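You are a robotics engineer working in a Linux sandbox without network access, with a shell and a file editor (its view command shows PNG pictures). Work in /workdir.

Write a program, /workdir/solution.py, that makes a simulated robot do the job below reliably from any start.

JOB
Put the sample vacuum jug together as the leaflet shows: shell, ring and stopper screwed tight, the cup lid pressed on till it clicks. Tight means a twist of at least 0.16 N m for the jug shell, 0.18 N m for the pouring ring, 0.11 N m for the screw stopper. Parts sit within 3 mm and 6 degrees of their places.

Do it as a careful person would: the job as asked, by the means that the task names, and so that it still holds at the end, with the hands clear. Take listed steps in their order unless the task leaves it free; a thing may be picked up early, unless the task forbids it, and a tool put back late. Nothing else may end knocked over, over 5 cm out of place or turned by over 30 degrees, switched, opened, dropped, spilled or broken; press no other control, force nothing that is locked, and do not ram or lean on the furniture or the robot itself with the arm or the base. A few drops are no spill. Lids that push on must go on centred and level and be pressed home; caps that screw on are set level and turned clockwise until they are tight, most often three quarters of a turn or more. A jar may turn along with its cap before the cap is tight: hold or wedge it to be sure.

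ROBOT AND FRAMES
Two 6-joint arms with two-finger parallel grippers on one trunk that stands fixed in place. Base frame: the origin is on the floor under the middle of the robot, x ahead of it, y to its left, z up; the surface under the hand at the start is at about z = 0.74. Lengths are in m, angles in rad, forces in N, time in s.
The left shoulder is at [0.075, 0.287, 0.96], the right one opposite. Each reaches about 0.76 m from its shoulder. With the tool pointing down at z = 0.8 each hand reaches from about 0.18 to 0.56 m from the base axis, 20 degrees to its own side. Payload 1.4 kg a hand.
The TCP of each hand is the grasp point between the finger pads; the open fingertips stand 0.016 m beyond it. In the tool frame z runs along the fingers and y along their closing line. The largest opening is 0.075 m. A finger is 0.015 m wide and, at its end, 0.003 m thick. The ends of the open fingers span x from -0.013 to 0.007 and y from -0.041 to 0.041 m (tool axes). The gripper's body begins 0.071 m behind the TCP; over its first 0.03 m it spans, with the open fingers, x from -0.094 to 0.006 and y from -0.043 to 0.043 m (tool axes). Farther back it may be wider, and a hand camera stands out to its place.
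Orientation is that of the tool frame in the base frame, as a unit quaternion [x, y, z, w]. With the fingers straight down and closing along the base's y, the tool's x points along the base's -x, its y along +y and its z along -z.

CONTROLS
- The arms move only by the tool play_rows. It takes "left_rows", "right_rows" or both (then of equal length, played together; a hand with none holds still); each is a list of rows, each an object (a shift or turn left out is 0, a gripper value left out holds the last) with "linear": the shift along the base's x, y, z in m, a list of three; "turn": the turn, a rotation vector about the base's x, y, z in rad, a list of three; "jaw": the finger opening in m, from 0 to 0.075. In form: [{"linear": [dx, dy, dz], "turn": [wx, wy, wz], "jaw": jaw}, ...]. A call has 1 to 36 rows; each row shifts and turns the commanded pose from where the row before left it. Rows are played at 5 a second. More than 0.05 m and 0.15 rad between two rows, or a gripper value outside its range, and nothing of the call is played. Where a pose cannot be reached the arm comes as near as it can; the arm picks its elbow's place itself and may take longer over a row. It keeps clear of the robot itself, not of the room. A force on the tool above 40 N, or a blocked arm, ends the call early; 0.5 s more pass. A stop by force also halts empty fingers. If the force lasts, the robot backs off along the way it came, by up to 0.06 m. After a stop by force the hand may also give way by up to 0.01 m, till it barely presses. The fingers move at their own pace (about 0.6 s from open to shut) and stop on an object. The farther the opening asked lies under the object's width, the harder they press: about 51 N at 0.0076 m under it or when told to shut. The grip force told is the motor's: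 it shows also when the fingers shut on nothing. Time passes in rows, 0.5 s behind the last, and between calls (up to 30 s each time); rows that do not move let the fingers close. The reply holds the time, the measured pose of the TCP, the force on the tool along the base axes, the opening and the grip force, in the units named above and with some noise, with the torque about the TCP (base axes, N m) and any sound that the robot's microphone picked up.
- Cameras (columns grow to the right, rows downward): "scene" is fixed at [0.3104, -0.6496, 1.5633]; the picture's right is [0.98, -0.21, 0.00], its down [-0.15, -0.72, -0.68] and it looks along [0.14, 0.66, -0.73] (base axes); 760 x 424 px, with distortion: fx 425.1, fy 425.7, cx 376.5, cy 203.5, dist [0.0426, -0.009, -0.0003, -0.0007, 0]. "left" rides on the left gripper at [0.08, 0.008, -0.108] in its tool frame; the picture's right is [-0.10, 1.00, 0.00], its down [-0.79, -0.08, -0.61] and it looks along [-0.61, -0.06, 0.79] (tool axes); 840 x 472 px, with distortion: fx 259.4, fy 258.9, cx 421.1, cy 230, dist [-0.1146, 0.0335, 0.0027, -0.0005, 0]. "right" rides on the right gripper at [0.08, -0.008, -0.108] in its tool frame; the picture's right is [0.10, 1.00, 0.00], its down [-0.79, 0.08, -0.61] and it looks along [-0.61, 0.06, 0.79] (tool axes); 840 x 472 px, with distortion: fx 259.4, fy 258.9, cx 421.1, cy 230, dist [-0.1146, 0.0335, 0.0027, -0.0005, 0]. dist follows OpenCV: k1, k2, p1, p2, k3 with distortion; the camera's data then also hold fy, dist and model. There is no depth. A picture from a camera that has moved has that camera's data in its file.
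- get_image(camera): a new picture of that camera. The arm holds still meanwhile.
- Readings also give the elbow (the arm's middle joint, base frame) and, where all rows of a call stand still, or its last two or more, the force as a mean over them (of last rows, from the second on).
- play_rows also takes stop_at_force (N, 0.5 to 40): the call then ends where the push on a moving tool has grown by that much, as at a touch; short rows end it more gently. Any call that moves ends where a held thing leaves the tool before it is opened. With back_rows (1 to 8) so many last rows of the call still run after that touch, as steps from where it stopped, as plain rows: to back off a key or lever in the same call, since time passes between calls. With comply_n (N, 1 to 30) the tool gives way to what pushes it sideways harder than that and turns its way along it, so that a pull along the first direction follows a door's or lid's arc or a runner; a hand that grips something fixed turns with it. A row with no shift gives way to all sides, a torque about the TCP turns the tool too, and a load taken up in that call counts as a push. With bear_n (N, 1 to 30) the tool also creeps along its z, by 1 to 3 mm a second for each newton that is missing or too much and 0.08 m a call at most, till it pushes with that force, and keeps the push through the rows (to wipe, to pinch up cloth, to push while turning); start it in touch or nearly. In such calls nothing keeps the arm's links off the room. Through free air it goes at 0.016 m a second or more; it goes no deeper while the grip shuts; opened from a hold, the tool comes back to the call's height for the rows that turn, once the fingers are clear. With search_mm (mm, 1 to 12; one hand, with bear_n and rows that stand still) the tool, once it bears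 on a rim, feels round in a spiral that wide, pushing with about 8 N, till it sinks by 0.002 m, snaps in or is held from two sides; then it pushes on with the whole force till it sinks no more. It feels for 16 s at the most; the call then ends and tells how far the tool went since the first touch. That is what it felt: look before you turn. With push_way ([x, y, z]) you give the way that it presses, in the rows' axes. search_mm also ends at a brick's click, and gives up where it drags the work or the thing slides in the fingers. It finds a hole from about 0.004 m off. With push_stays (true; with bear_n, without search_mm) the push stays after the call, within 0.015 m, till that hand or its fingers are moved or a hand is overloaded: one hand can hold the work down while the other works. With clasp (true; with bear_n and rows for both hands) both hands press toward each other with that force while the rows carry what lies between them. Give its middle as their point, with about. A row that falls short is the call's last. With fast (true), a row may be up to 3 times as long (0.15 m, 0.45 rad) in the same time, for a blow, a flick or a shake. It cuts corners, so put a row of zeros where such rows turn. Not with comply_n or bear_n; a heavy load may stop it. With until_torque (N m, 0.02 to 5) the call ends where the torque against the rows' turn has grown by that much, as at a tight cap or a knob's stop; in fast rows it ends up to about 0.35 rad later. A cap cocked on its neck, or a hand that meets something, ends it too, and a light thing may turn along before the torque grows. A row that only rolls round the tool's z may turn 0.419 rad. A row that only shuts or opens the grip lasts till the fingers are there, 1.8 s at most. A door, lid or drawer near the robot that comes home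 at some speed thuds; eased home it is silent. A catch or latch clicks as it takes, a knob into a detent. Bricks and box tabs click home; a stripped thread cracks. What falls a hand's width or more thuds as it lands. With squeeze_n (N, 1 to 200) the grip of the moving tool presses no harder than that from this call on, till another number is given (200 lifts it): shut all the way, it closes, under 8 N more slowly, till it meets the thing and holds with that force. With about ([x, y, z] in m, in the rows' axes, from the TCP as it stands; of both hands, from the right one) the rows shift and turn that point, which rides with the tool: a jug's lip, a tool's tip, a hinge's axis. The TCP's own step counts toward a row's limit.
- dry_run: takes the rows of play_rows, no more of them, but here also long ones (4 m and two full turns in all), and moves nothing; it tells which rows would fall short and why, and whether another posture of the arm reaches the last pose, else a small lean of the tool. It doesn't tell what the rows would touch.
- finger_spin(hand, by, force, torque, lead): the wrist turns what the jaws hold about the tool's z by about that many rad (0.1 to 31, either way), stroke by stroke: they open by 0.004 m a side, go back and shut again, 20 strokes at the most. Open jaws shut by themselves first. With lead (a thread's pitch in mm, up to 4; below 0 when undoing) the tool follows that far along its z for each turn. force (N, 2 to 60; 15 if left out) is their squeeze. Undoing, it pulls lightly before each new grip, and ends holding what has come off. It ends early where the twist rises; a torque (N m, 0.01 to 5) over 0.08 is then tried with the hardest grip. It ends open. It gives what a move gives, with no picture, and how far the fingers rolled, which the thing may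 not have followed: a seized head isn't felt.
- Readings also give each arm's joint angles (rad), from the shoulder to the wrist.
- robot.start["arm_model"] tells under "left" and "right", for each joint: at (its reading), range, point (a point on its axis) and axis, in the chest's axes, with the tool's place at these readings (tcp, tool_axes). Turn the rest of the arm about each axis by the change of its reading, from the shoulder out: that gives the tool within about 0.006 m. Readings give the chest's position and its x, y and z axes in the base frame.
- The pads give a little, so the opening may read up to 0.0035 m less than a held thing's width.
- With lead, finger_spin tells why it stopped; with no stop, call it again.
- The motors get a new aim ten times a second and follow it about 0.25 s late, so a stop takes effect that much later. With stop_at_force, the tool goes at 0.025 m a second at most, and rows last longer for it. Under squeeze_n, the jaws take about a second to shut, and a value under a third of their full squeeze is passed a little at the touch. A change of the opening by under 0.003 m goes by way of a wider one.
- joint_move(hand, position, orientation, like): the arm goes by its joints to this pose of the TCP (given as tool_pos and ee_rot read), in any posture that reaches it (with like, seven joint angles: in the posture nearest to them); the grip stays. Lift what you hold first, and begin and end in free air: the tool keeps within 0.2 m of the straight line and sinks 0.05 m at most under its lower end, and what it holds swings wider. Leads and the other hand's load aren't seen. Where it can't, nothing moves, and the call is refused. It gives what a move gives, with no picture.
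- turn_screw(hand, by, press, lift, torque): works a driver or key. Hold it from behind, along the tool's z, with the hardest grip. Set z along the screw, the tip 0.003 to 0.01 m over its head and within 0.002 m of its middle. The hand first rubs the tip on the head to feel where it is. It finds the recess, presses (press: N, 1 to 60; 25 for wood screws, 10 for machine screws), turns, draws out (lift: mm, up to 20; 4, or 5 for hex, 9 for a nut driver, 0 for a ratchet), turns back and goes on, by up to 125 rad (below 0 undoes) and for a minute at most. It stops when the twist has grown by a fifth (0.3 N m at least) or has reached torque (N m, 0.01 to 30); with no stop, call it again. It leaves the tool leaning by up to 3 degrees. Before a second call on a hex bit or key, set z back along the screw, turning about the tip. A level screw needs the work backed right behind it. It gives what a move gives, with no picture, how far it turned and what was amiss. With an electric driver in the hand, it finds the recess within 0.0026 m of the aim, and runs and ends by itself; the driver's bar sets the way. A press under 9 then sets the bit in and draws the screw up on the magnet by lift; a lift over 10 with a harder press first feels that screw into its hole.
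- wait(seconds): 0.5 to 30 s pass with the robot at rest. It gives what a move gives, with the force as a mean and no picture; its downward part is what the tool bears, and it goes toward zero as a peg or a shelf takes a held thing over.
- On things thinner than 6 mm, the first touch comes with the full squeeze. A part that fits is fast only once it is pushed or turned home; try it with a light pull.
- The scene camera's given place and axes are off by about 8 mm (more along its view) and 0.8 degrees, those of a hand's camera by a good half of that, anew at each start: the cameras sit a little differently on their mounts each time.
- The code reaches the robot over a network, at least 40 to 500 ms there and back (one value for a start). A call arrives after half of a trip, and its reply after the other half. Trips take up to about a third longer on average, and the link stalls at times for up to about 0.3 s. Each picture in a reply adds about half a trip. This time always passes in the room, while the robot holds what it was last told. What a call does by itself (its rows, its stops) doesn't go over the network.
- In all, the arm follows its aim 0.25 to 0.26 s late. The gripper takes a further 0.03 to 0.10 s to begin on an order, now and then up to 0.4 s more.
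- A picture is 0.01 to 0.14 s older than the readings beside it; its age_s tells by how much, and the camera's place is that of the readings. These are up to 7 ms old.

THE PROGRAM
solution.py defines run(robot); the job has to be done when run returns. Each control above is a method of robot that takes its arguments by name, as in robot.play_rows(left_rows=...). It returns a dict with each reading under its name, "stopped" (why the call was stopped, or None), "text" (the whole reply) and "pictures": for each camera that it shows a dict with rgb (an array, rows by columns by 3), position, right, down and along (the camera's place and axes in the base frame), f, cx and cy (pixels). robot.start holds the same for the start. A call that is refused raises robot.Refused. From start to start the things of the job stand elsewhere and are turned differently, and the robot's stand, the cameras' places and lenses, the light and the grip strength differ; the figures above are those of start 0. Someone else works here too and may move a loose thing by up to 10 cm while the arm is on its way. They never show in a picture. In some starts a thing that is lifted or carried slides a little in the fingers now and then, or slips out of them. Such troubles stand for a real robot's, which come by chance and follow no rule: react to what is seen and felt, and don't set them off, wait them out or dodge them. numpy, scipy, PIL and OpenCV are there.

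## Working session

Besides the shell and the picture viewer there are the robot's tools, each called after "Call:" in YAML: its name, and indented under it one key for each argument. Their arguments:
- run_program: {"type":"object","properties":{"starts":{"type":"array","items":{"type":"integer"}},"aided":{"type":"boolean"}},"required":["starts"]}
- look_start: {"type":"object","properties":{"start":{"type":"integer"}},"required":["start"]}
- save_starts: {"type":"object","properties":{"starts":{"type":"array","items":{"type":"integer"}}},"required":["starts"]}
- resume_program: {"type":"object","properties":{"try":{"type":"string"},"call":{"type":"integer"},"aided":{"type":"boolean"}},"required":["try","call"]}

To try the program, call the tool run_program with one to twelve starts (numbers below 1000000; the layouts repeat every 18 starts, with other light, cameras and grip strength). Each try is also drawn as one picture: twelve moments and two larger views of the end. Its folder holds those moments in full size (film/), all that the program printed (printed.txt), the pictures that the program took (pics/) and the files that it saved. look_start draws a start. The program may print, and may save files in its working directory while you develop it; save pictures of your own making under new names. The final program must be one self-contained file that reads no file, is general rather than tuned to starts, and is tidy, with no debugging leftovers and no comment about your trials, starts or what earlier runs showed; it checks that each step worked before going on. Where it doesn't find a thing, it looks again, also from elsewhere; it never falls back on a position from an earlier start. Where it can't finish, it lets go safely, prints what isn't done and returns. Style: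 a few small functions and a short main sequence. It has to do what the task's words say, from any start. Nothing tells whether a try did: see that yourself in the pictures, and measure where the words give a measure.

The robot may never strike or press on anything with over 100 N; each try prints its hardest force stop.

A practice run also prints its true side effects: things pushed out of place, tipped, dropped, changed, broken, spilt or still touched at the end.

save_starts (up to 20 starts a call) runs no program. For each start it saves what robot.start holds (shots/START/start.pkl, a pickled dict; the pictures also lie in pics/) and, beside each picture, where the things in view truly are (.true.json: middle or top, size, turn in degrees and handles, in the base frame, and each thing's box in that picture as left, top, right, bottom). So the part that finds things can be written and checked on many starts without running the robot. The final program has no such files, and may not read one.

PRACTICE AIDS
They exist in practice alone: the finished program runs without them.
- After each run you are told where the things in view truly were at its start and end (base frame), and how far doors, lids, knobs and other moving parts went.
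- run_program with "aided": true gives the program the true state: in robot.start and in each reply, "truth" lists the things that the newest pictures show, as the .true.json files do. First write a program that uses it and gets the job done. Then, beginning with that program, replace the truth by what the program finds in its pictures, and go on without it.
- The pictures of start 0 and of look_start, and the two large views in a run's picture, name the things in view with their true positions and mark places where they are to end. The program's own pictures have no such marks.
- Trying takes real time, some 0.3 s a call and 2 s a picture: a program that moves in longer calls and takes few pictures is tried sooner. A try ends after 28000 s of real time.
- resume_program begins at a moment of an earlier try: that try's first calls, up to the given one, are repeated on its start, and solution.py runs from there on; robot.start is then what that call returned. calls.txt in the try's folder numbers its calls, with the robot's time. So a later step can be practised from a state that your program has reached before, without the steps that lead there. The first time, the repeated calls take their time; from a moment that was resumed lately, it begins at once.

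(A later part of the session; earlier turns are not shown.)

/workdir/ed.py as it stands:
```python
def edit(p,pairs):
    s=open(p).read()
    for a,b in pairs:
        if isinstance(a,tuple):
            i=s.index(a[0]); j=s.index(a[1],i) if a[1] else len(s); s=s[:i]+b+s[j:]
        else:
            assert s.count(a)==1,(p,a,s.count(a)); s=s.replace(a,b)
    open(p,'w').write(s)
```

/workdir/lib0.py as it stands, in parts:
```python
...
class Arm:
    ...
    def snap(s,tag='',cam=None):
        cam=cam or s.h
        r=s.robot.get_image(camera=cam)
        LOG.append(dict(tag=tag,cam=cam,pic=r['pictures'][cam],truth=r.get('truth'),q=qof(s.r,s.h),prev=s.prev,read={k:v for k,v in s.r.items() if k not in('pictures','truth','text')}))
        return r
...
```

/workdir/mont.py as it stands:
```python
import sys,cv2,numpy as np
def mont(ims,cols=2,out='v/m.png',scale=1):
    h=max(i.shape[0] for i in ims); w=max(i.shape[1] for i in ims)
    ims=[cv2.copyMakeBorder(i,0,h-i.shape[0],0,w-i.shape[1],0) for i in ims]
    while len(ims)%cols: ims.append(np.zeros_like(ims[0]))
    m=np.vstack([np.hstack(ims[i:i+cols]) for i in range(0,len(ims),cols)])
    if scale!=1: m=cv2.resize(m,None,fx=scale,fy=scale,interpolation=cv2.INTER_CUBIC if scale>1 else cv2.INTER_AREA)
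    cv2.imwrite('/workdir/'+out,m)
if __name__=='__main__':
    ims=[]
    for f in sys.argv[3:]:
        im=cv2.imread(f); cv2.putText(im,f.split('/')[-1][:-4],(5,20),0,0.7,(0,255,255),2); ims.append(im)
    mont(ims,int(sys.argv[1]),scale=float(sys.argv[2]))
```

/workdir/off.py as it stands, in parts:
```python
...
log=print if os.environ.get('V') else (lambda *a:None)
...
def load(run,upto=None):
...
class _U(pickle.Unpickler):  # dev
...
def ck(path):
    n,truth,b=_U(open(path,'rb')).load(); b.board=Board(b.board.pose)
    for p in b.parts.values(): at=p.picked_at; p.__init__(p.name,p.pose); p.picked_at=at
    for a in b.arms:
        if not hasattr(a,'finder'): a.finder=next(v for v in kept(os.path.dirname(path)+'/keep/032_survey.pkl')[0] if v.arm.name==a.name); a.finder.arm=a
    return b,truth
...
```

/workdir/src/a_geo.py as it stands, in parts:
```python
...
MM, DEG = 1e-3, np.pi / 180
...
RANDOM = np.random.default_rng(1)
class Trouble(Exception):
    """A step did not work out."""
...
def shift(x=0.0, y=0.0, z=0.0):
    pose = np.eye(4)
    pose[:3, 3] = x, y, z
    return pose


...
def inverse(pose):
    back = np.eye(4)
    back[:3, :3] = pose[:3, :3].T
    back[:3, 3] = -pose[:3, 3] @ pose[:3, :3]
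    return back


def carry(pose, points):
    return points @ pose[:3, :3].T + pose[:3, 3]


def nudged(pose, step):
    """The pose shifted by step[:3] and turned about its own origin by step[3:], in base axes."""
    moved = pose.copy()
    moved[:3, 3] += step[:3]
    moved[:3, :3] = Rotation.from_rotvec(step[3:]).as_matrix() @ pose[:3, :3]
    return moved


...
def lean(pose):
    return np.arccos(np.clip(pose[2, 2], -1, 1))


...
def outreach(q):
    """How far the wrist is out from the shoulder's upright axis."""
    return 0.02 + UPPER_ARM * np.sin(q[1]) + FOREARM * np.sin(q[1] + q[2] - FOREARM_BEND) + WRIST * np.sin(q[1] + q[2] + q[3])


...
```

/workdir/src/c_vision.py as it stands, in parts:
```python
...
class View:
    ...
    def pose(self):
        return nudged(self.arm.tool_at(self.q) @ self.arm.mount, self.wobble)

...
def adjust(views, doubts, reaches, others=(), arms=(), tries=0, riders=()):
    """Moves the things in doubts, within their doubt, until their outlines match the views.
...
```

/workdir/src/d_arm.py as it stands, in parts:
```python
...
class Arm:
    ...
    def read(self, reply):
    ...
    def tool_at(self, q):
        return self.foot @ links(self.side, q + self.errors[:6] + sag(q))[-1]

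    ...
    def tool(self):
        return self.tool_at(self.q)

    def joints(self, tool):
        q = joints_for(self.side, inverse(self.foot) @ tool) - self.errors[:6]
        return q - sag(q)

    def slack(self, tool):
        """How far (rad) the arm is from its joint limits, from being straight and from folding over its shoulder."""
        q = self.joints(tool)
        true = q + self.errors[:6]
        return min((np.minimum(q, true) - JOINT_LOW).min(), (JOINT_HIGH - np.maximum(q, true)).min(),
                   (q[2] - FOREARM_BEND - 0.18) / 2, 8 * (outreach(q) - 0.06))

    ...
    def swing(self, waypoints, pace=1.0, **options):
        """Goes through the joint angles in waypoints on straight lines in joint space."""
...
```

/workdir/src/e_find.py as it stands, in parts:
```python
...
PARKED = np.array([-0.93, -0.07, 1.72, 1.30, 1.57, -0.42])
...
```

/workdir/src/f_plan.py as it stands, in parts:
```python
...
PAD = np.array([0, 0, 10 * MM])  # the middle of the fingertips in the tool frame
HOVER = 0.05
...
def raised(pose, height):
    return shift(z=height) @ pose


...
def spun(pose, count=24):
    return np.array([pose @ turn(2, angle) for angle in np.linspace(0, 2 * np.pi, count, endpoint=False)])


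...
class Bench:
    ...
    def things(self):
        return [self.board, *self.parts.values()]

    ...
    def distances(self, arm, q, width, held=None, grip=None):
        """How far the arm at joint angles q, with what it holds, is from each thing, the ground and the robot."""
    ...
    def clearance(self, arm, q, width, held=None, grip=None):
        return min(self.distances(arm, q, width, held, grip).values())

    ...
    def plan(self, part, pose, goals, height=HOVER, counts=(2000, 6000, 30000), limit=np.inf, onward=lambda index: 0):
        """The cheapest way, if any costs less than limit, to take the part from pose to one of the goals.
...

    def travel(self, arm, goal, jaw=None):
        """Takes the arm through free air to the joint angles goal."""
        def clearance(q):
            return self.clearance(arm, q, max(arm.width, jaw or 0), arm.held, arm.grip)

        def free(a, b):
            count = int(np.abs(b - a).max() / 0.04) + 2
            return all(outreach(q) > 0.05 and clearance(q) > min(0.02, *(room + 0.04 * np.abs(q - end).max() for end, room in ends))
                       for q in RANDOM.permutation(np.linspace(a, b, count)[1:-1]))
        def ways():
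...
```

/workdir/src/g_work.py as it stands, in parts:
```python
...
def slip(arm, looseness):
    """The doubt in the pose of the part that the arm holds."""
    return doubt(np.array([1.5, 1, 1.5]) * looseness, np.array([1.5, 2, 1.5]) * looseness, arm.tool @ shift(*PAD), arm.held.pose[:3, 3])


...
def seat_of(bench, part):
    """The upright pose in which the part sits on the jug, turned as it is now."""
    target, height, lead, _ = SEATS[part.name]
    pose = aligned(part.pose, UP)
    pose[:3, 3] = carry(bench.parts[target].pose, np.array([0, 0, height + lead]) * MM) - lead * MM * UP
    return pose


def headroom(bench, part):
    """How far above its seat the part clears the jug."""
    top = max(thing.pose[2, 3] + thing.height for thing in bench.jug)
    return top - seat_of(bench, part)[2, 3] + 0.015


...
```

Call:
run_program:
  starts: [91,93,97,98]
  aided: true

```text
start 91: the program ran to its end; ended at 182 s after 116 calls; force stops 0; side effects: none; picture: runs/021_start91/film.png
truly, at the start (base frame, m): rubber cushion middle [0.338, 0.317, 0.746], turned 167.0 degrees; silvered glass liner middle [0.635, 0.185, 0.829], turned 109.0 degrees; neck seal middle [0.367, 0.044, 0.746], turned 88.0 degrees; jug handle middle [0.729, 0.047, 0.765], turned -110.0 degrees; jug shell middle [0.545, 0.43, 0.833], turned 42.0 degrees; pouring ring middle [0.356, -0.125, 0.755], turned -143.0 degrees; screw stopper middle [0.384, -0.22, 0.763], turned 167.0 degrees; cup lid middle [0.401, -0.305, 0.757], turned -13.0 degrees; jug base middle [0.555, 0.02, 0.76], turned -90.0 degrees; grey work board middle [0.605, 0.02, 0.8], turned -90.0 degrees
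truly, at the end (base frame, m): rubber cushion middle [0.338, 0.317, 0.746], turned 167.0 degrees; silvered glass liner middle [0.635, 0.185, 0.829], turned 109.0 degrees; neck seal middle [0.367, 0.044, 0.746], turned 88.0 degrees; jug handle middle [0.729, 0.047, 0.765], turned -110.0 degrees; jug shell middle [0.545, 0.43, 0.833], turned 42.0 degrees; pouring ring middle [0.26, 0.0, 0.755], turned -119.0 degrees; screw stopper middle [0.384, -0.22, 0.763], turned 167.0 degrees; cup lid middle [0.26, 0.0, 0.778], turned 63.0 degrees; jug base middle [0.555, 0.02, 0.76], turned -90.0 degrees; grey work board middle [0.605, 0.02, 0.8], turned -90.0 degrees

start 93: the program ran to its end; ended at 216 s after 123 calls; force stops 0; side effects: none; picture: runs/021_start93/film.png
truly, at the start (base frame, m): rubber cushion middle [0.371, 0.208, 0.751], turned 79.0 degrees; silvered glass liner middle [0.537, 0.324, 0.829], turned 47.0 degrees; neck seal middle [0.548, 0.152, 0.755], turned 160.0 degrees; jug handle middle [0.524, -0.342, 0.763], turned -27.0 degrees; jug shell middle [0.364, 0.337, 0.83], turned -27.0 degrees; pouring ring middle [0.633, -0.065, 0.764], turned -15.0 degrees; screw stopper middle [0.217, -0.268, 0.763], turned 52.0 degrees; cup lid middle [0.303, -0.202, 0.757], turned 27.0 degrees; jug base middle [0.505, -0.03, 0.76], turned -90.0 degrees; grey work board middle [0.555, -0.03, 0.8], turned -90.0 degrees
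truly, at the end (base frame, m): rubber cushion middle [0.371, 0.208, 0.751], turned 79.0 degrees; silvered glass liner middle [0.537, 0.324, 0.829], turned 47.0 degrees; neck seal middle [0.548, 0.152, 0.755], turned 160.0 degrees; jug handle middle [0.508, -0.371, 0.771], turned -54.0 degrees; jug shell middle [0.292, 0.382, 0.824], turned -31.0 degrees; pouring ring middle [0.26, -0.002, 0.755], turned 36.0 degrees; screw stopper middle [0.217, -0.268, 0.763], turned 52.0 degrees; cup lid middle [0.26, -0.002, 0.777], turned 44.0 degrees; jug base middle [0.505, -0.03, 0.76], turned -90.0 degrees; grey work board middle [0.555, -0.03, 0.8], turned -90.0 degrees

start 97: the program ran to its end; ended at 232 s after 117 calls; force stops 0; side effects: none; picture: runs/021_start97/film.png
truly, at the start (base frame, m): rubber cushion middle [0.503, 0.443, 0.755], turned 50.0 degrees; silvered glass liner middle [0.604, 0.383, 0.829], turned -171.0 degrees; neck seal middle [0.52, -0.104, 0.755], turned 11.0 degrees; jug handle middle [0.63, -0.086, 0.763], turned 77.0 degrees; jug shell middle [0.47, 0.638, 0.833], turned -143.0 degrees; pouring ring middle [0.356, 0.331, 0.755], turned 169.0 degrees; screw stopper middle [0.383, 0.196, 0.763], turned 46.0 degrees; cup lid middle [0.476, 0.07, 0.766], turned 170.0 degrees; tea towel middle [0.373, -0.247, 0.78], its own corners [[0.345, -0.214, 0.745], [0.468, -0.292, 0.745], [0.437, -0.208, 0.745], [0.272, -0.221, 0.745]], 17% lying open; jug base middle [0.555, 0.27, 0.76], turned -90.0 degrees; blue towel tub middle [0.39, -0.265, 0.767], turned -90.0 degrees; grey work board middle [0.605, 0.27, 0.8], turned -90.0 degrees
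truly, at the end (base frame, m): rubber cushion middle [0.503, 0.443, 0.755], turned 50.0 degrees; silvered glass liner middle [0.604, 0.383, 0.829], turned -171.0 degrees; neck seal middle [0.52, -0.104, 0.755], turned 11.0 degrees; jug handle middle [0.598, -0.081, 0.771], turned 104.0 degrees; jug shell middle [0.47, 0.638, 0.833], turned -143.0 degrees; pouring ring middle [0.26, -0.001, 0.755], turned 81.0 degrees; screw stopper middle [0.383, 0.196, 0.763], turned 46.0 degrees; cup lid middle [0.26, -0.002, 0.778], turned 110.0 degrees; tea towel middle [0.373, -0.247, 0.78], its own corners [[0.345, -0.214, 0.745], [0.468, -0.292, 0.745], [0.437, -0.208, 0.745], [0.272, -0.221, 0.745]], 17% lying open; blue towel tub middle [0.39, -0.265, 0.767], turned -90.0 degrees; jug base middle [0.555, 0.27, 0.76], turned -90.0 degrees; grey work board middle [0.605, 0.27, 0.8], turned -90.0 degrees

start 98: the program ran to its end; ended at 191 s after 120 calls; force stops 0; side effects: none; picture: runs/021_start98/film.png
truly, at the start (base frame, m): rubber cushion middle [0.379, -0.031, 0.746], turned 137.0 degrees; silvered glass liner middle [0.524, 0.19, 0.829], turned 54.0 degrees; neck seal middle [0.496, -0.17, 0.755], turned -70.0 degrees; jug handle middle [0.706, -0.205, 0.773], turned -63.0 degrees; jug shell middle [0.468, 0.473, 0.829], turned -25.0 degrees; pouring ring middle [0.574, -0.342, 0.764], turned -37.0 degrees; screw stopper middle [0.386, -0.143, 0.763], turned -163.0 degrees; cup lid middle [0.339, -0.302, 0.757], turned 149.0 degrees; tea towel middle [0.373, -0.497, 0.78], its own corners [[0.345, -0.464, 0.745], [0.468, -0.542, 0.745], [0.437, -0.458, 0.745], [0.272, -0.471, 0.745]], 17% lying open; blue towel tub middle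 [0.39, -0.515, 0.767], turned -90.0 degrees; jug base middle [0.555, 0.02, 0.76], turned -90.0 degrees; grey work board middle [0.605, 0.02, 0.8], turned -90.0 degrees
truly, at the end (base frame, m): rubber cushion middle [0.379, -0.031, 0.746], turned 137.0 degrees; silvered glass liner middle [0.524, 0.19, 0.829], turned 54.0 degrees; neck seal middle [0.496, -0.17, 0.755], turned -70.0 degrees; jug handle middle [0.706, -0.205, 0.773], turned -63.0 degrees; jug shell middle [0.468, 0.473, 0.829], turned -25.0 degrees; pouring ring middle [0.261, -0.005, 0.755], turned 45.0 degrees; screw stopper middle [0.386, -0.143, 0.763], turned -163.0 degrees; cup lid middle [0.261, -0.005, 0.778], turned -138.0 degrees; jug base middle [0.555, 0.02, 0.76], turned -90.0 degrees; grey work board middle [0.605, 0.02, 0.8], turned -90.0 degrees
```

```bash
cd /workdir; for s in 91 93 97 98; do echo == $s; grep " X " runs/021_start$s/out.txt | cut -c1-170; done
```

```text
== 91
[85] X rests ([0.74, 0.77], [0.761, 0.796], 2, -119.0, 61.0) 
[89] X released ([0.74, 0.77], [0.761, 0.795], 0, -119.0, 63.0) 
[95] X touch 2 [-0.8 -1.7  3.7] ([0.74, 0.77], [0.761, 0.795], 0, -119.0, 63.0) 
[96] X   off ([0.74, 0.77], [0.761, 0.795], 0, -119.0, 63.0) snap
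[103] X PULLED ([0.755, 0.785], [0.776, 0.811], 0, -119.0, 63.0) snap [ 0.4 -0.5 -1. ]
[106] X down ([0.74, 0.77], [0.761, 0.795], 0, -119.0, 63.0) snap
[111] X press 6 [ 0.1 -1.   6.2] ([0.74, 0.77], [0.761, 0.795], 0, -119.0, 63.0) snap
[112] X press 12 [-0.6 -0.7 11.2] ([0.74, 0.77], [0.761, 0.795], 0, -119.0, 63.0) snap
[113] X press 18 [ 0.4 -0.2 19.2] ([0.74, 0.77], [0.761, 0.795], 0, -119.0, 63.0) snap
[114] X press 24 [-0.7 -0.4 23.5] ([0.74, 0.77], [0.761, 0.795], 0, -119.0, 63.0) snap
[115] X press 30 [ 0.8 -0.1 28.1] ([0.74, 0.77], [0.761, 0.795], 0, -119.0, 63.0) snap
[116] X end ([0.74, 0.77], [0.761, 0.795], 0, -119.0, 63.0) snap
== 93
[87] X rests ([0.74, 0.77], [0.761, 0.796], 0, 34.0, 42.0) 
[88] X grip press 6 [1.  1.  6.6] ([0.74, 0.77], [0.761, 0.796], 1, 34.0, 42.0)  [-0.109  0.57   0.315 -0.147  0.09  -0.003]
[89] X grip press 9 [-1.5 -1.   9. ] ([0.74, 0.77], [0.761, 0.796], 1, 34.0, 42.0)  [ 0.926  0.425  1.008  0.015  0.127 -0.158]
[90] X grip press 12 [-0.2  0.5  9.9] ([0.74, 0.77], [0.76, 0.794], 0, 34.0, 42.0) snap [ 0.136  1.121  2.175  0.067  0.11  -0.099]
[91] X grip press 15 [-0.6  0.6 12.7] ([0.74, 0.77], [0.76, 0.794], 0, 34.0, 42.0) snap [ 0.634  1.154  2.554  0.204  0.004 -0.039]
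[92] X grip press 18 [-1.5  0.9 16.5] ([0.74, 0.77], [0.76, 0.794], 0, 34.0, 42.0) snap [ 0.432  1.168  3.132  0.308 -0.043 -0.093]
[93] X grip press 21 [-0.2  1.7 18.6] ([0.74, 0.77], [0.76, 0.794], 0, 34.0, 42.0) snap [ 0.657  1.358  3.326  0.293 -0.171 -0.107]
[97] X released ([0.74, 0.77], [0.76, 0.794], 0, 35.0, 43.0) snap
[111] X PULLED ([0.758, 0.789], [0.778, 0.813], 1, 35.0, 43.0) snap [-1.3  0.1 -0.9]
[114] X down ([0.74, 0.77], [0.76, 0.794], 0, 35.0, 43.0) snap
[118] X press 6 [0.9 0.4 5.3] ([0.74, 0.77], [0.76, 0.794], 0, 35.0, 43.0) snap
[119] X press 12 [-0.3  0.6 12.4] ([0.74, 0.77], [0.76, 0.794], 0, 35.0, 43.0) snap
[120] X press 18 [-0.7  1.3 18.2] ([0.74, 0.77], [0.76, 0.794], 0, 35.0, 43.0) snap
[121] X press 24 [ 0.   1.2 23.6] ([0.74, 0.77], [0.76, 0.794], 0, 35.0, 43.0) snap
[122] X press 30 [ 0.1  1.9 27.8] ([0.74, 0.77], [0.76, 0.794], 0, 35.0, 43.0) snap
[123] X end ([0.74, 0.77], [0.76, 0.794], 0, 36.0, 44.0) snap
== 97
[86] X rests ([0.74, 0.77], [0.761, 0.796], 1, 82.0, 110.0) 
[90] X released ([0.74, 0.77], [0.761, 0.795], 0, 82.0, 110.0) 
[98] X touch 2 [-0.1 -0.2  2.4] ([0.74, 0.77], [0.761, 0.795], 0, 82.0, 110.0) 
[99] X   off ([0.74, 0.77], [0.761, 0.795], 0, 82.0, 110.0) snap
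[105] X PULLED ([0.757, 0.788], [0.778, 0.813], 1, 82.0, 110.0) snap [ 0.4  0.1 -0.7]
[108] X down ([0.74, 0.77], [0.761, 0.795], 0, 82.0, 110.0) snap
[112] X press 6 [-0.2  1.3  6. ] ([0.74, 0.77], [0.761, 0.795], 0, 82.0, 110.0) snap
[113] X press 12 [-0.3  1.1 13.1] ([0.74, 0.77], [0.761, 0.795], 0, 82.0, 110.0) snap
[114] X press 18 [ 0.1  0.2 18. ] ([0.74, 0.77], [0.761, 0.795], 0, 82.0, 110.0) snap
[115] X press 24 [ 0.2 -0.9 24. ] ([0.74, 0.77], [0.761, 0.795], 0, 82.0, 110.0) snap
[116] X press 30 [-0.4 -0.2 28. ] ([0.74, 0.77], [0.761, 0.795], 0, 82.0, 110.0) snap
[117] X end ([0.74, 0.77], [0.761, 0.795], 0, 81.0, 110.0) snap
== 98
[89] X rests ([0.74, 0.77], [0.76, 0.797], 2, 47.0, -136.0) 
[93] X released ([0.74, 0.77], [0.761, 0.795], 0, 47.0, -137.0) 
[99] X touch 2 [-0.8 -0.4  4.2] ([0.74, 0.77], [0.761, 0.795], 0, 47.0, -137.0) 
[100] X   off ([0.74, 0.77], [0.761, 0.795], 0, 47.0, -137.0) snap
[107] X PULLED ([0.757, 0.788], [0.778, 0.813], 1, 47.0, -137.0) snap [ 0.4 -0.3  0.3]
[110] X down ([0.74, 0.77], [0.761, 0.795], 0, 45.0, -138.0) snap
[115] X press 6 [1.1 0.4 5.4] ([0.74, 0.77], [0.761, 0.795], 0, 45.0, -138.0) snap
[116] X press 12 [ 0.2 -0.1 12.3] ([0.74, 0.77], [0.761, 0.795], 0, 45.0, -138.0) snap
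[117] X press 18 [ 0.7 -0.6 18.5] ([0.74, 0.77], [0.761, 0.795], 0, 45.0, -138.0) snap
[118] X press 24 [ 0.6  0.4 23.8] ([0.74, 0.77], [0.761, 0.795], 0, 45.0, -138.0) snap
[119] X press 30 [ 0.1  1.4 27.2] ([0.74, 0.77], [0.761, 0.795], 0, 45.0, -138.0) snap
[120] X end ([0.74, 0.77], [0.761, 0.795], 0, 45.0, -138.0) snap
```

```bash
cd /workdir
cp -r src src_ctx9; cat > t78.py <<'E'
from off import *
for run,ckn,goal in (('020_start99','trouble0',[1.359,-0.675,2.801,0.053,1.724,0.688]),('020_start96','trouble2',[1.505,-0.562,2.764,-0.103,2.132,1.001]),('020_start93','trouble0',[0.5,0.543,0.991,1.349,0.978,-0.846])):
    b,truth=ck(f'runs/{run}/ck_{ckn}.pkl'); a=b.arms[1]; goal=np.array(goal)
    print(run,a.q,outreach(a.q),outreach(goal),outreach(PARKED))
    for s,g in ((a.q,goal),(PARKED,goal),(a.q,PARKED)):
        o=''
        for q in np.linspace(s,g,12):
            d=b.distances(a,q,0.075); k=min(d,key=d.get); o+=f"{d[k]*1000:.0f}{getattr(k,'name',k)[:2]}/{outreach(q)*1000:.0f} "
        print('  ',o)
    t=time.time(); [b.clearance(a,goal,0.075) for _ in range(50)]; print((time.time()-t)/50)
E
python3 t78.py
```

```text
020_start99 [ 0.212  0.487  2.052  0.597  1.075 -0.176] 0.332339343076122 0.15558336101929782 0.2646056246885615
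   31gr/332 34li/320 10li/305 -12li/290 -34ro/274 -55ro/257 -51ro/240 -30ro/222 -13ro/205 4ro/188 19bo/171 26bo/156 
   68ro/265 62ro/257 58ro/248 54ro/240 48ro/230 44ro/221 32ro/211 -13ro/200 -31ro/190 -17ro/179 15ro/167 26bo/156 
   31gr/332 9bo/335 -1bo/335 -10bo/334 11bo/331 33bo/327 54bo/321 77bo/313 77ro/303 73ro/292 70ro/279 68ro/265 
0.0010576820373535156
020_start96 [ 1.494 -0.567  2.782 -0.124  2.123  1.001] 0.17438588235515703 0.176434402308564 0.2646056246885615
   29bo/174 29bo/175 29bo/175 29bo/175 29bo/175 29bo/175 29bo/176 28bo/176 28bo/176 28bo/176 28bo/176 28bo/176 
   81ro/265 74ro/260 68ro/255 63ro/249 60ro/243 59ro/235 58ro/227 8ro/219 -27ro/209 -21ro/199 11ro/188 28bo/176 
   29bo/174 10ro/186 -18ro/198 -26ro/208 10ro/218 59ro/227 58ro/235 59ro/242 63ro/249 68ro/255 74ro/260 81ro/265 
0.0011765289306640626
020_start93 [ 1.399 -0.263  2.095  0.767  1.672 -0.241] 0.2417282949176396 0.4179608730004247 0.2646056246885615
   29sh/242 7ro/259 -19ro/276 -45ro/294 -56ro/311 -73ro/328 -60ro/344 -45ro/360 -34ro/376 -10ro/391 15ro/405 41ro/418 
   78ro/265 87ro/279 96ro/294 105ro/309 114ro/323 123ro/337 130ro/352 138ro/366 133sh/379 91sh/393 72ro/405 41ro/418 
   29sh/242 -29ro/244 -54ro/247 -32ro/249 32ro/251 67sh/253 79ro/255 79ro/257 79ro/259 79ro/261 79ro/263 78ro/265 
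0.0012252330780029297
```

```bash
cd /workdir; python3 - <<'E'
from ed import edit
s=open('src/f_plan.py').read()
i=s.index('    def travel(self, arm, goal, jaw=None):')
s=s[:i]+'''    def route(self, arm, goal, width):
        """Joint angles that lead the arm through free air to goal, on a short way that keeps a held part low; or None."""
        def clearance(q):
            return self.clearance(arm, q, width, arm.held, arm.grip)

        def free(a, b):
            count = int(np.abs(b - a).max() / 0.04) + 2
            return all(outreach(q) > 0.05 and clearance(q) > min(0.02, *(room + 0.04 * np.abs(q - end).max() for end, room in ends))
                       for q in RANDOM.permutation(np.linspace(a, b, count)[1:-1]))

        def detour(via):
            return np.linalg.norm([via - start, via - goal], axis=1).sum() + 8 * bool(arm.held) * arm.tool_at(via)[2, 3]

        def joined(ways, via):
            nearby = ways[:1] + sorted(ways[1:], key=lambda way: np.linalg.norm(way[-1] - via))[:3]
            return next(([*way, via] for way in nearby if free(way[-1], via)), [])

        def shortened(way):
            farthest = next(i for i in range(len(way) - 1, 0, -1) if i == 1 or free(way[0], way[i]))
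            return [way[farthest]] + (shortened(way[farthest:]) if way[farthest + 1:] else [])

        start = arm.q
        ends, outward, inward = [(end, clearance(end) - 0.002) for end in (start, goal)], [[start]], [[goal]]
        if free(start, goal):
            return [goal]
        vias = [start + (goal - start) * RANDOM.uniform() + spread * RANDOM.normal((0, -0.4, -0.6, 0, 0, 0)) for spread in np.linspace(0.1, 0.8, 2000)]
        for via in sorted([PARKED, *vias], key=detour):
            if arm.slack(arm.tool_at(via)) > 0.05 and np.allclose(arm.joints(arm.tool_at(via)), via, atol=0.01) and clearance(via) > 0.03:
                out, back = joined(outward, via), joined(inward, via)
                if out and back:
                    return shortened(out + back[-2::-1])
                outward += [out] * bool(out)
                inward += [back] * bool(back)

    def travel(self, arm, goal, jaw=None):
        """Takes the arm through free air to the joint angles goal."""
        waypoints = self.route(arm, goal, max(arm.width, jaw or 0))
        if not waypoints:
            raise Trouble("there is no free way for the arm")
        log("route", len(waypoints), arm.held and arm.held.name, [round(arm.tool_at(q)[2, 3], 2) for q in waypoints]) #D
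        arm.swing(waypoints, pace=0.6 if arm.held else 1.0, jaw=jaw)


'''
open('src/f_plan.py','w').write(s)
E
cat > t78.py <<'E'
from off import *
def show(b,a,goal,w):
    for i in range(3):
        t=time.time(); r=b.route(a,goal,w); 
        if r is None: print('  none',round(time.time()-t)); continue
        P=np.vstack([np.linspace(x,y,15) for x,y in zip([a.q]+r,r)])
        print('  ',len(r),'len %.1f top %.2f clear %.0f  %.0fs'%(np.linalg.norm(np.diff(P,axis=0),axis=1).sum(),max(a.tool_at(q)[2,3] for q in P),1000*min(b.clearance(a,q,w,a.held,a.grip) for q in P),time.time()-t),end='|')
    print()
for run,ckn,goal in (('020_start99','trouble0',[1.359,-0.675,2.801,0.053,1.724,0.688]),('020_start96','trouble2',PARKED),('020_start93','trouble0',[0.5,0.543,0.991,1.349,0.978,-0.846])):
    b,truth=ck(f'runs/{run}/ck_{ckn}.pkl'); show(b,b.arms[1],np.array(goal),0.075)
for run,ckn,n in (('020_start101','stopper_fast','cup'),('020_start101','seal_on','shell'),('020_start101','shell_fast','handle'),('020_start100','ring_fast','stopper'),('020_start100','cushion_on','liner'),('020_start94','stopper_fast','cup'),('020_start91','seal_on','shell')):
    b,truth=ck(f'runs/{run}/ck_{ckn}.pkl'); p=b.parts[n]; way=b.plan(p,p.pose,spun(seat_of(b,p)),headroom(b,p)); a,grip,w=way.grasp; h=headroom(b,p)
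    a.held,a.grip,a.width=p,grip,w; a.q=a.joints(raised(p.pose@inverse(grip),HOVER)); goal=a.joints(raised(way.goal@inverse(grip),h+0.015))
    print(n,'goal z %.2f'%a.tool_at(goal)[2,3],end=''); show(b,a,goal,w)
E
timeout 550 python3 t78.py
```

```text
   5 len 4.1 top 1.31 clear 23  2s|   4 len 3.5 top 1.32 clear 24  3s|   5 len 4.3 top 1.41 clear 26  3s|
   3 len 3.9 top 1.03 clear 20  14s|   3 len 3.8 top 1.10 clear 20  10s|   4 len 4.5 top 1.26 clear 24  9s|
   6 len 3.7 top 1.36 clear 23  2s|   4 len 3.7 top 1.21 clear 22  3s|   6 len 5.1 top 1.19 clear 28  2s|
cup goal z 1.01   2 len 1.6 top 1.01 clear 21  2s|   2 len 1.5 top 1.01 clear 20  2s|   3 len 2.1 top 1.01 clear 21  3s|
shell goal z 1.11   1 len 1.9 top 1.11 clear 28  0s|   1 len 1.9 top 1.11 clear 28  0s|   1 len 1.9 top 1.11 clear 28  0s|Traceback (most recent call last):
  File "/workdir/t78.py", line 12, in <module>
    b,truth=ck(f'runs/{run}/ck_{ckn}.pkl'); p=b.parts[n]; way=b.plan(p,p.pose,spun(seat_of(b,p)),headroom(b,p)); a,grip,w=way.grasp; h=headroom(b,p)
                                                                                                                 ^^^^^^^^
TypeError: cannot unpack non-iterable NoneType object
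```

```bash
cd /workdir; sed -i "s/('020_start101','shell_fast','handle'),//; s/^for run,ckn,goal in (('020_start99'.*/for run,ckn,goal in ():/" t78.py; timeout 550 python3 t78.py; grep -E "^\[(4[0-4][0-9]|39[0-9])\]" runs/020_start90/out.txt | grep -v -E "loose|viewpoint|  fit" | cut -c1-170 | awk 'NR<14 || /rests|aligned|measure/' | head -30
```

```text
cup goal z 1.01   2 len 1.4 top 1.01 clear 21  2s|   3 len 1.7 top 1.01 clear 21  3s|   3 len 1.7 top 1.01 clear 20  2s|
shell goal z 1.11   1 len 1.9 top 1.11 clear 28  0s|   1 len 1.9 top 1.11 clear 28  0s|   1 len 1.9 top 1.11 clear 28  0s|
stopper goal z 1.01   1 len 1.5 top 1.01 clear 27  0s|   1 len 1.5 top 1.01 clear 27  0s|   1 len 1.5 top 1.01 clear 27  0s|
liner goal z 0.95   1 len 0.9 top 0.95 clear 31  0s|   1 len 0.9 top 0.95 clear 31  0s|   1 len 0.9 top 0.95 clear 31  0s|
cup goal z 1.01   2 len 2.1 top 1.01 clear 23  5s|   2 len 2.1 top 1.01 clear 23  4s|   2 len 2.2 top 1.01 clear 22  5s|
shell goal z 1.10   2 len 1.7 top 1.10 clear 23  3s|   2 len 1.5 top 1.10 clear 20  3s|   2 len 1.5 top 1.10 clear 20  2s|
[390] set down handle 0.52 [ 2.322  2.102 -0.227] lean 90.2/90 age 0
[391] plan handle 2000 17 4.03
[391] plan handle 6000 13 3.46
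[391] plan handle 30000 16 3.12
[393] pick handle left width 0.012199999999999999 tilt 35 match 0.59 moved [-0.837 -2.532 -0.271  0.189  0.324  1.117] off truth [ 2.335 -0.467 -0.631] lean 89.9/90 age 0
[398]  at grasp [-0.018 -0.538 -0.377  0.297 -0.307  0.041] [-0.2  0.3  0. ] [ 2.591 -2.281 -0.549  0.122 -0.29   0.087]
[399]  closed 0.0125 [-0.6 -0.3 -0.3]
[401]  measure handle 0.26 [ 6.784  4.839  1.067 -0.471 -3.807  7.221] off truth [ 15.041   5.47  -16.429] lean 91.3/112 age 0
[404]  measure handle 0.46 [-2.469  8.574  8.246  0.859  8.455  4.958] off truth [ 7.299 -4.663  2.593] lean 8.4/24 age 0
[404]  jug shell 1 [0.35 0.46] [ 1.289 -0.037 -0.152]
[404]  aligned handle est [-3.374 11.884 66.352] true [-9. 43.] (mid est [-2.303 39.007]) ages 0,0 off truth [ 7.056 -4.426  2.689] lean 8.6/24 age 0
[408]  measure handle 0.64 [ 0.027  0.207 -3.928  3.639  4.969 -0.332] off truth [ 3.989 -2.97   2.173] lean 6.2/16 age 0
[408]  jug shell 1 [0.46 0.64] [ 0.041 -0.953 -0.92 ]
[408]  aligned handle est [-0.323  0.934 37.733] true [ 0. 33.] (mid est [ 3.565 30.432]) ages 0,0 off truth [ 3.966 -2.953  2.131] lean 6.3/16 age 0
[423]  rests handle 0 19.81141191856628
[434]  measure handle 0.78 [ 0.778 -2.146 -4.302  4.466  6.213 -1.976] off truth [ 2.206 -2.453 -1.167] lean 7.9/11 age 0
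[434]  aligned handle est [-0.048 -2.292 34.954] true [14. 17.] (mid est [ 4.394 27.974]) ages 0,0 off truth [ 1.795 -2.411 -0.95 ] lean 9.4/11 age 0
[435]  rests handle 1 40.35051764699693
[446]  measure handle 0.84 [ 0.04  -0.238  0.544  0.172 -0.176 -0.448] off truth [ 1.956  2.206 -1.515] lean 90.2/91 age 0
```

```bash
cd /workdir; grep -n -A8 "^def kept" off.py; cat > t79.py <<'E'
from off import *
# does a looser fit help or harm? (from the pose that was accepted)
for run in sys.argv[1:]:
    for f in sorted(glob.glob(f'runs/{run}/keep/*measure_*.pkl')):
        n,truth,(views,things)=_U(open(f,'rb')).load(); name=f.split('_')[-1][:-4]
        part=next(t for t in things[1:] if t.name==name); v=views[0]; arm=v.arm; start=part.pose; t=truth[name]
        if t['call']!=n: continue
        err=lambda:(round(np.linalg.norm(carry(part.pose,part.middle)-t['centre'])/MM),round(lean(part.pose)/DEG-t['tilt']))
        e0=err(); res=[]
        for L in (0.3,7):
            part.pose=start; m=adjust([v],{part:slip(arm,L)},(max(6,min(8*L,40)),4,2.5),things,tries=200+int(150*L))[part]; res.append((round(m,2),err()))
        if res[1][0]>res[0][0]+0.05 or abs(e0[1])>4 or e0[0]>7: print(run,f.split('/')[-1],e0,*[(float(m),e) for m,e in res],flush=True)
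E
(OMP_NUM_THREADS=1 timeout 550 python3 t79.py 020_start9{0,1,2,3,4,5} 018_start7{2,3,5,7} > /tmp/a.txt 2>&1 &  OMP_NUM_THREADS=1 timeout 550 python3 t79.py 020_start9{6,7,8,9} 020_start10{0,1} 018_start8{0,2,3,4} > /tmp/b.txt 2>&1; wait); cat /tmp/a.txt /tmp/b.txt | tail -50
```

```text
49:def kept(path,fresh=True):
50-    n,truth,(views,things)=_U(open(path,'rb')).load()
51-    for v in views:
52-        if not hasattr(v.arm,'gain'): balance(v.arm,[v])
53-        if not hasattr(v,'blockers'): v.blockers=[]
54-    if fresh:
55-        for t in things:
56-            if t.name=='board': t.__init__(t.pose)
57-            else: t.__init__(t.name,t.pose)
Traceback (most recent call last):
  File "/workdir/t79.py", line 5, in <module>
    n,truth,(views,things)=_U(open(f,'rb')).load(); name=f.split('_')[-1][:-4]
                           ^^
NameError: name '_U' is not defined
Traceback (most recent call last):
  File "/workdir/t79.py", line 5, in <module>
    n,truth,(views,things)=_U(open(f,'rb')).load(); name=f.split('_')[-1][:-4]
                           ^^
NameError: name '_U' is not defined
```

```bash
cd /workdir; sed -n '44,48p;58,59p' off.py | cut -c1-150; sed -i 's/^from off import \*/from off import *\nfrom off import _U/' t79.py; (OMP_NUM_THREADS=1 timeout 550 python3 t79.py 020_start9{0,1,2,3,4,5} 018_start7{2,3,5,7} > /tmp/a.txt 2>&1 &  OMP_NUM_THREADS=1 timeout 550 python3 t79.py 020_start9{6,7,8,9} 020_start10{0,1} 018_start8{0,2,3,4} > /tmp/b.txt 2>&1; wait); cat /tmp/a.txt /tmp/b.txt | tail -50
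```

```text
    for a in arms: balance(a,[v for v in views if v.arm is a]); fit_mount(a,[v for v in views if v.arm is a])
    board=rough_calibration(views,arms); adjust(views,{board:doubt((20,20,0),(0,0,5))},(24,12,6,3),arms=arms)
    return arms,views,truth,board
class _U(pickle.Unpickler):  # dev
    def persistent_load(s,n): return globals().get(n)
    return views,things,truth
def named(things,n): return next(t for t in things if t.name==n)
020_start90 376_measure_handle.pkl (8, 0) (0.75, (8, 0)) (0.76, (8, 0))
020_start90 401_measure_handle.pkl (23, -21) (0.27, (23, -21)) (0.27, (27, -24))
020_start90 404_measure_handle.pkl (9, -16) (0.47, (9, -16)) (0.49, (7, -15))
020_start90 408_measure_handle.pkl (5, -10) (0.64, (5, -10)) (0.87, (2, -2))
020_start91 367_measure_handle.pkl (13, 11) (0.24, (13, 11)) (0.51, (18, 2))
020_start91 369_measure_handle.pkl (6, 1) (0.35, (6, 1)) (0.47, (1, 0))
020_start94 109_measure_cushion.pkl (1, 0) (0.46, (1, 1)) (0.53, (8, 16))
020_start94 406_measure_handle.pkl (4, 7) (0.35, (4, 7)) (0.29, (17, 5))
020_start94 410_measure_handle.pkl (4, -7) (0.32, (4, -7)) (0.39, (4, -2))
020_start94 434_measure_handle.pkl (3, -7) (0.32, (3, -6)) (0.25, (11, 0))
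020_start95 410_measure_handle.pkl (19, 5) (0.31, (18, 5)) (0.29, (12, 5))
020_start95 413_measure_handle.pkl (21, 6) (0.22, (21, 7)) (0.27, (22, 9))
018_start73 402_measure_handle.pkl (9, 11) (0.17, (9, 10)) (0.4, (18, -2))
018_start73 404_measure_handle.pkl (14, 6) (0.24, (14, 6)) (0.56, (2, -1))
018_start75 651_measure_stopper.pkl (2, -2) (0.47, (2, -1)) (0.67, (12, 14))
018_start77 380_measure_handle.pkl (16, 6) (0.24, (16, 6)) (0.51, (15, 3))
018_start77 382_measure_handle.pkl (16, 6) (0.17, (16, 6)) (0.34, (16, 4))
020_start96 159_measure_liner.pkl (17, 3) (0.06, (17, 3)) (0.1, (30, 14))
020_start96 161_measure_liner.pkl (36, 21) (0.22, (36, 21)) (0.17, (51, 32))
020_start97 072_measure_cushion.pkl (3, -1) (0.27, (3, -1)) (0.37, (10, 0))
020_start98 385_measure_handle.pkl (17, 7) (0.17, (17, 7)) (0.21, (30, 19))
020_start98 387_measure_handle.pkl (23, 16) (0.17, (22, 16)) (0.11, (23, 24))
020_start100 151_measure_liner.pkl (3, 1) (0.45, (3, 1)) (0.51, (3, 1))
018_start80 368_measure_handle.pkl (32, 0) (0.17, (32, 0)) (0.23, (16, 0))
018_start80 425_measure_handle.pkl (14, 10) (0.16, (14, 10)) (0.19, (9, 21))
018_start80 428_measure_handle.pkl (15, 10) (0.06, (15, 10)) (0.1, (21, 13))
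018_start83 487_measure_handle.pkl (2, 2) (0.68, (2, 2)) (0.74, (2, 0))
```

```bash
cd /workdir; cat > t80.py <<'E'
from off import *
from off import _U
# multi-start measurement of the held handle
for run in sys.argv[1:]:
    for f in sorted(glob.glob(f'runs/{run}/keep/*measure_handle.pkl')):
        n,truth,(views,things)=_U(open(f,'rb')).load(); name='handle'
        part=next(t for t in things[1:] if t.name==name); v=views[0]; arm=v.arm; start=part.pose; t=truth[name]
        if t['call']!=n: continue
        err=lambda:(round(np.linalg.norm(carry(part.pose,part.middle)-t['centre'])/MM),round(lean(part.pose)/DEG-t['tilt']))
        e0=err(); m0=adjust([v],{part:slip(arm,0.3)},(6,4,2.5),things,tries=200)[part]; t0=time.time(); found=[]
        if m0>0.7: continue
        pad=arm.tool@shift(*PAD)
        for i in range(40):
            part.pose=pad@nudged(np.eye(4),RANDOM.normal(size=6)*np.repeat([2*MM,10*DEG],3))@inverse(pad)@start
            m=adjust([v],{part:slip(arm,3)},(24,8,2.5),things,tries=300)[part]; found.append((m,part.pose))
        found.sort(key=lambda x:-x[0]); m,part.pose=found[0]
        if m>m0+0.05 or e0[0]>7: print(run,f.split('/')[-1][:3],e0,'%.2f -> %.2f'%(m0,m),err(),np.round([x[0] for x in found[1:5]],2),round(time.time()-t0),flush=True)
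E
(OMP_NUM_THREADS=1 timeout 570 python3 t80.py 020_start9{0,1,4,5} 018_start7{3,7} > /tmp/a.txt 2>&1 &  OMP_NUM_THREADS=1 timeout 570 python3 t80.py 020_start9{8,9,7} 020_start101 018_start8{0,3} > /tmp/b.txt 2>&1; wait); cat /tmp/a.txt /tmp/b.txt | tail -50
```

```text
020_start90 401 (23, -21) 0.27 -> 0.84 (2, -1) [0.8  0.74 0.73 0.63] 4
020_start90 404 (9, -16) 0.47 -> 0.75 (2, -3) [0.75 0.74 0.74 0.74] 4
020_start90 408 (5, -10) 0.64 -> 0.87 (2, -2) [0.85 0.85 0.85 0.85] 4
020_start91 367 (13, 11) 0.23 -> 0.85 (2, 0) [0.85 0.85 0.84 0.83] 4
020_start91 369 (6, 1) 0.35 -> 0.49 (1, 0) [0.49 0.48 0.48 0.48] 4
020_start94 406 (4, 7) 0.35 -> 0.45 (18, 17) [0.42 0.42 0.41 0.39] 4
020_start94 410 (4, -7) 0.32 -> 0.40 (6, 7) [0.39 0.39 0.39 0.39] 4
020_start94 434 (3, -7) 0.32 -> 0.41 (12, 3) [0.38 0.38 0.38 0.38] 4
020_start95 410 (19, 5) 0.31 -> 0.77 (2, 0) [0.74 0.52 0.44 0.42] 4
020_start95 413 (21, 6) 0.21 -> 0.43 (4, 0) [0.41 0.33 0.33 0.32] 4
018_start73 402 (9, 11) 0.16 -> 0.77 (2, 0) [0.77 0.77 0.75 0.68] 4
018_start73 404 (14, 6) 0.24 -> 0.55 (2, 0) [0.55 0.55 0.55 0.55] 4
018_start77 380 (16, 6) 0.24 -> 0.83 (2, 0) [0.83 0.82 0.82 0.82] 4
018_start77 382 (16, 6) 0.16 -> 0.67 (2, 0) [0.67 0.67 0.67 0.67] 4
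020_start98 385 (17, 7) 0.17 -> 0.43 (9, 17) [0.42 0.42 0.36 0.33] 4
020_start98 387 (23, 16) 0.17 -> 0.30 (37, 14) [0.29 0.26 0.24 0.23] 4
018_start80 368 (32, 0) 0.17 -> 0.44 (15, 8) [0.42 0.4  0.37 0.33] 4
018_start80 425 (14, 10) 0.17 -> 0.68 (3, 1) [0.68 0.68 0.67 0.66] 4
018_start80 428 (15, 10) 0.07 -> 0.19 (24, 17) [0.18 0.18 0.17 0.17] 4
018_start83 487 (2, 2) 0.68 -> 0.75 (2, 0) [0.74 0.74 0.74 0.74] 6
```

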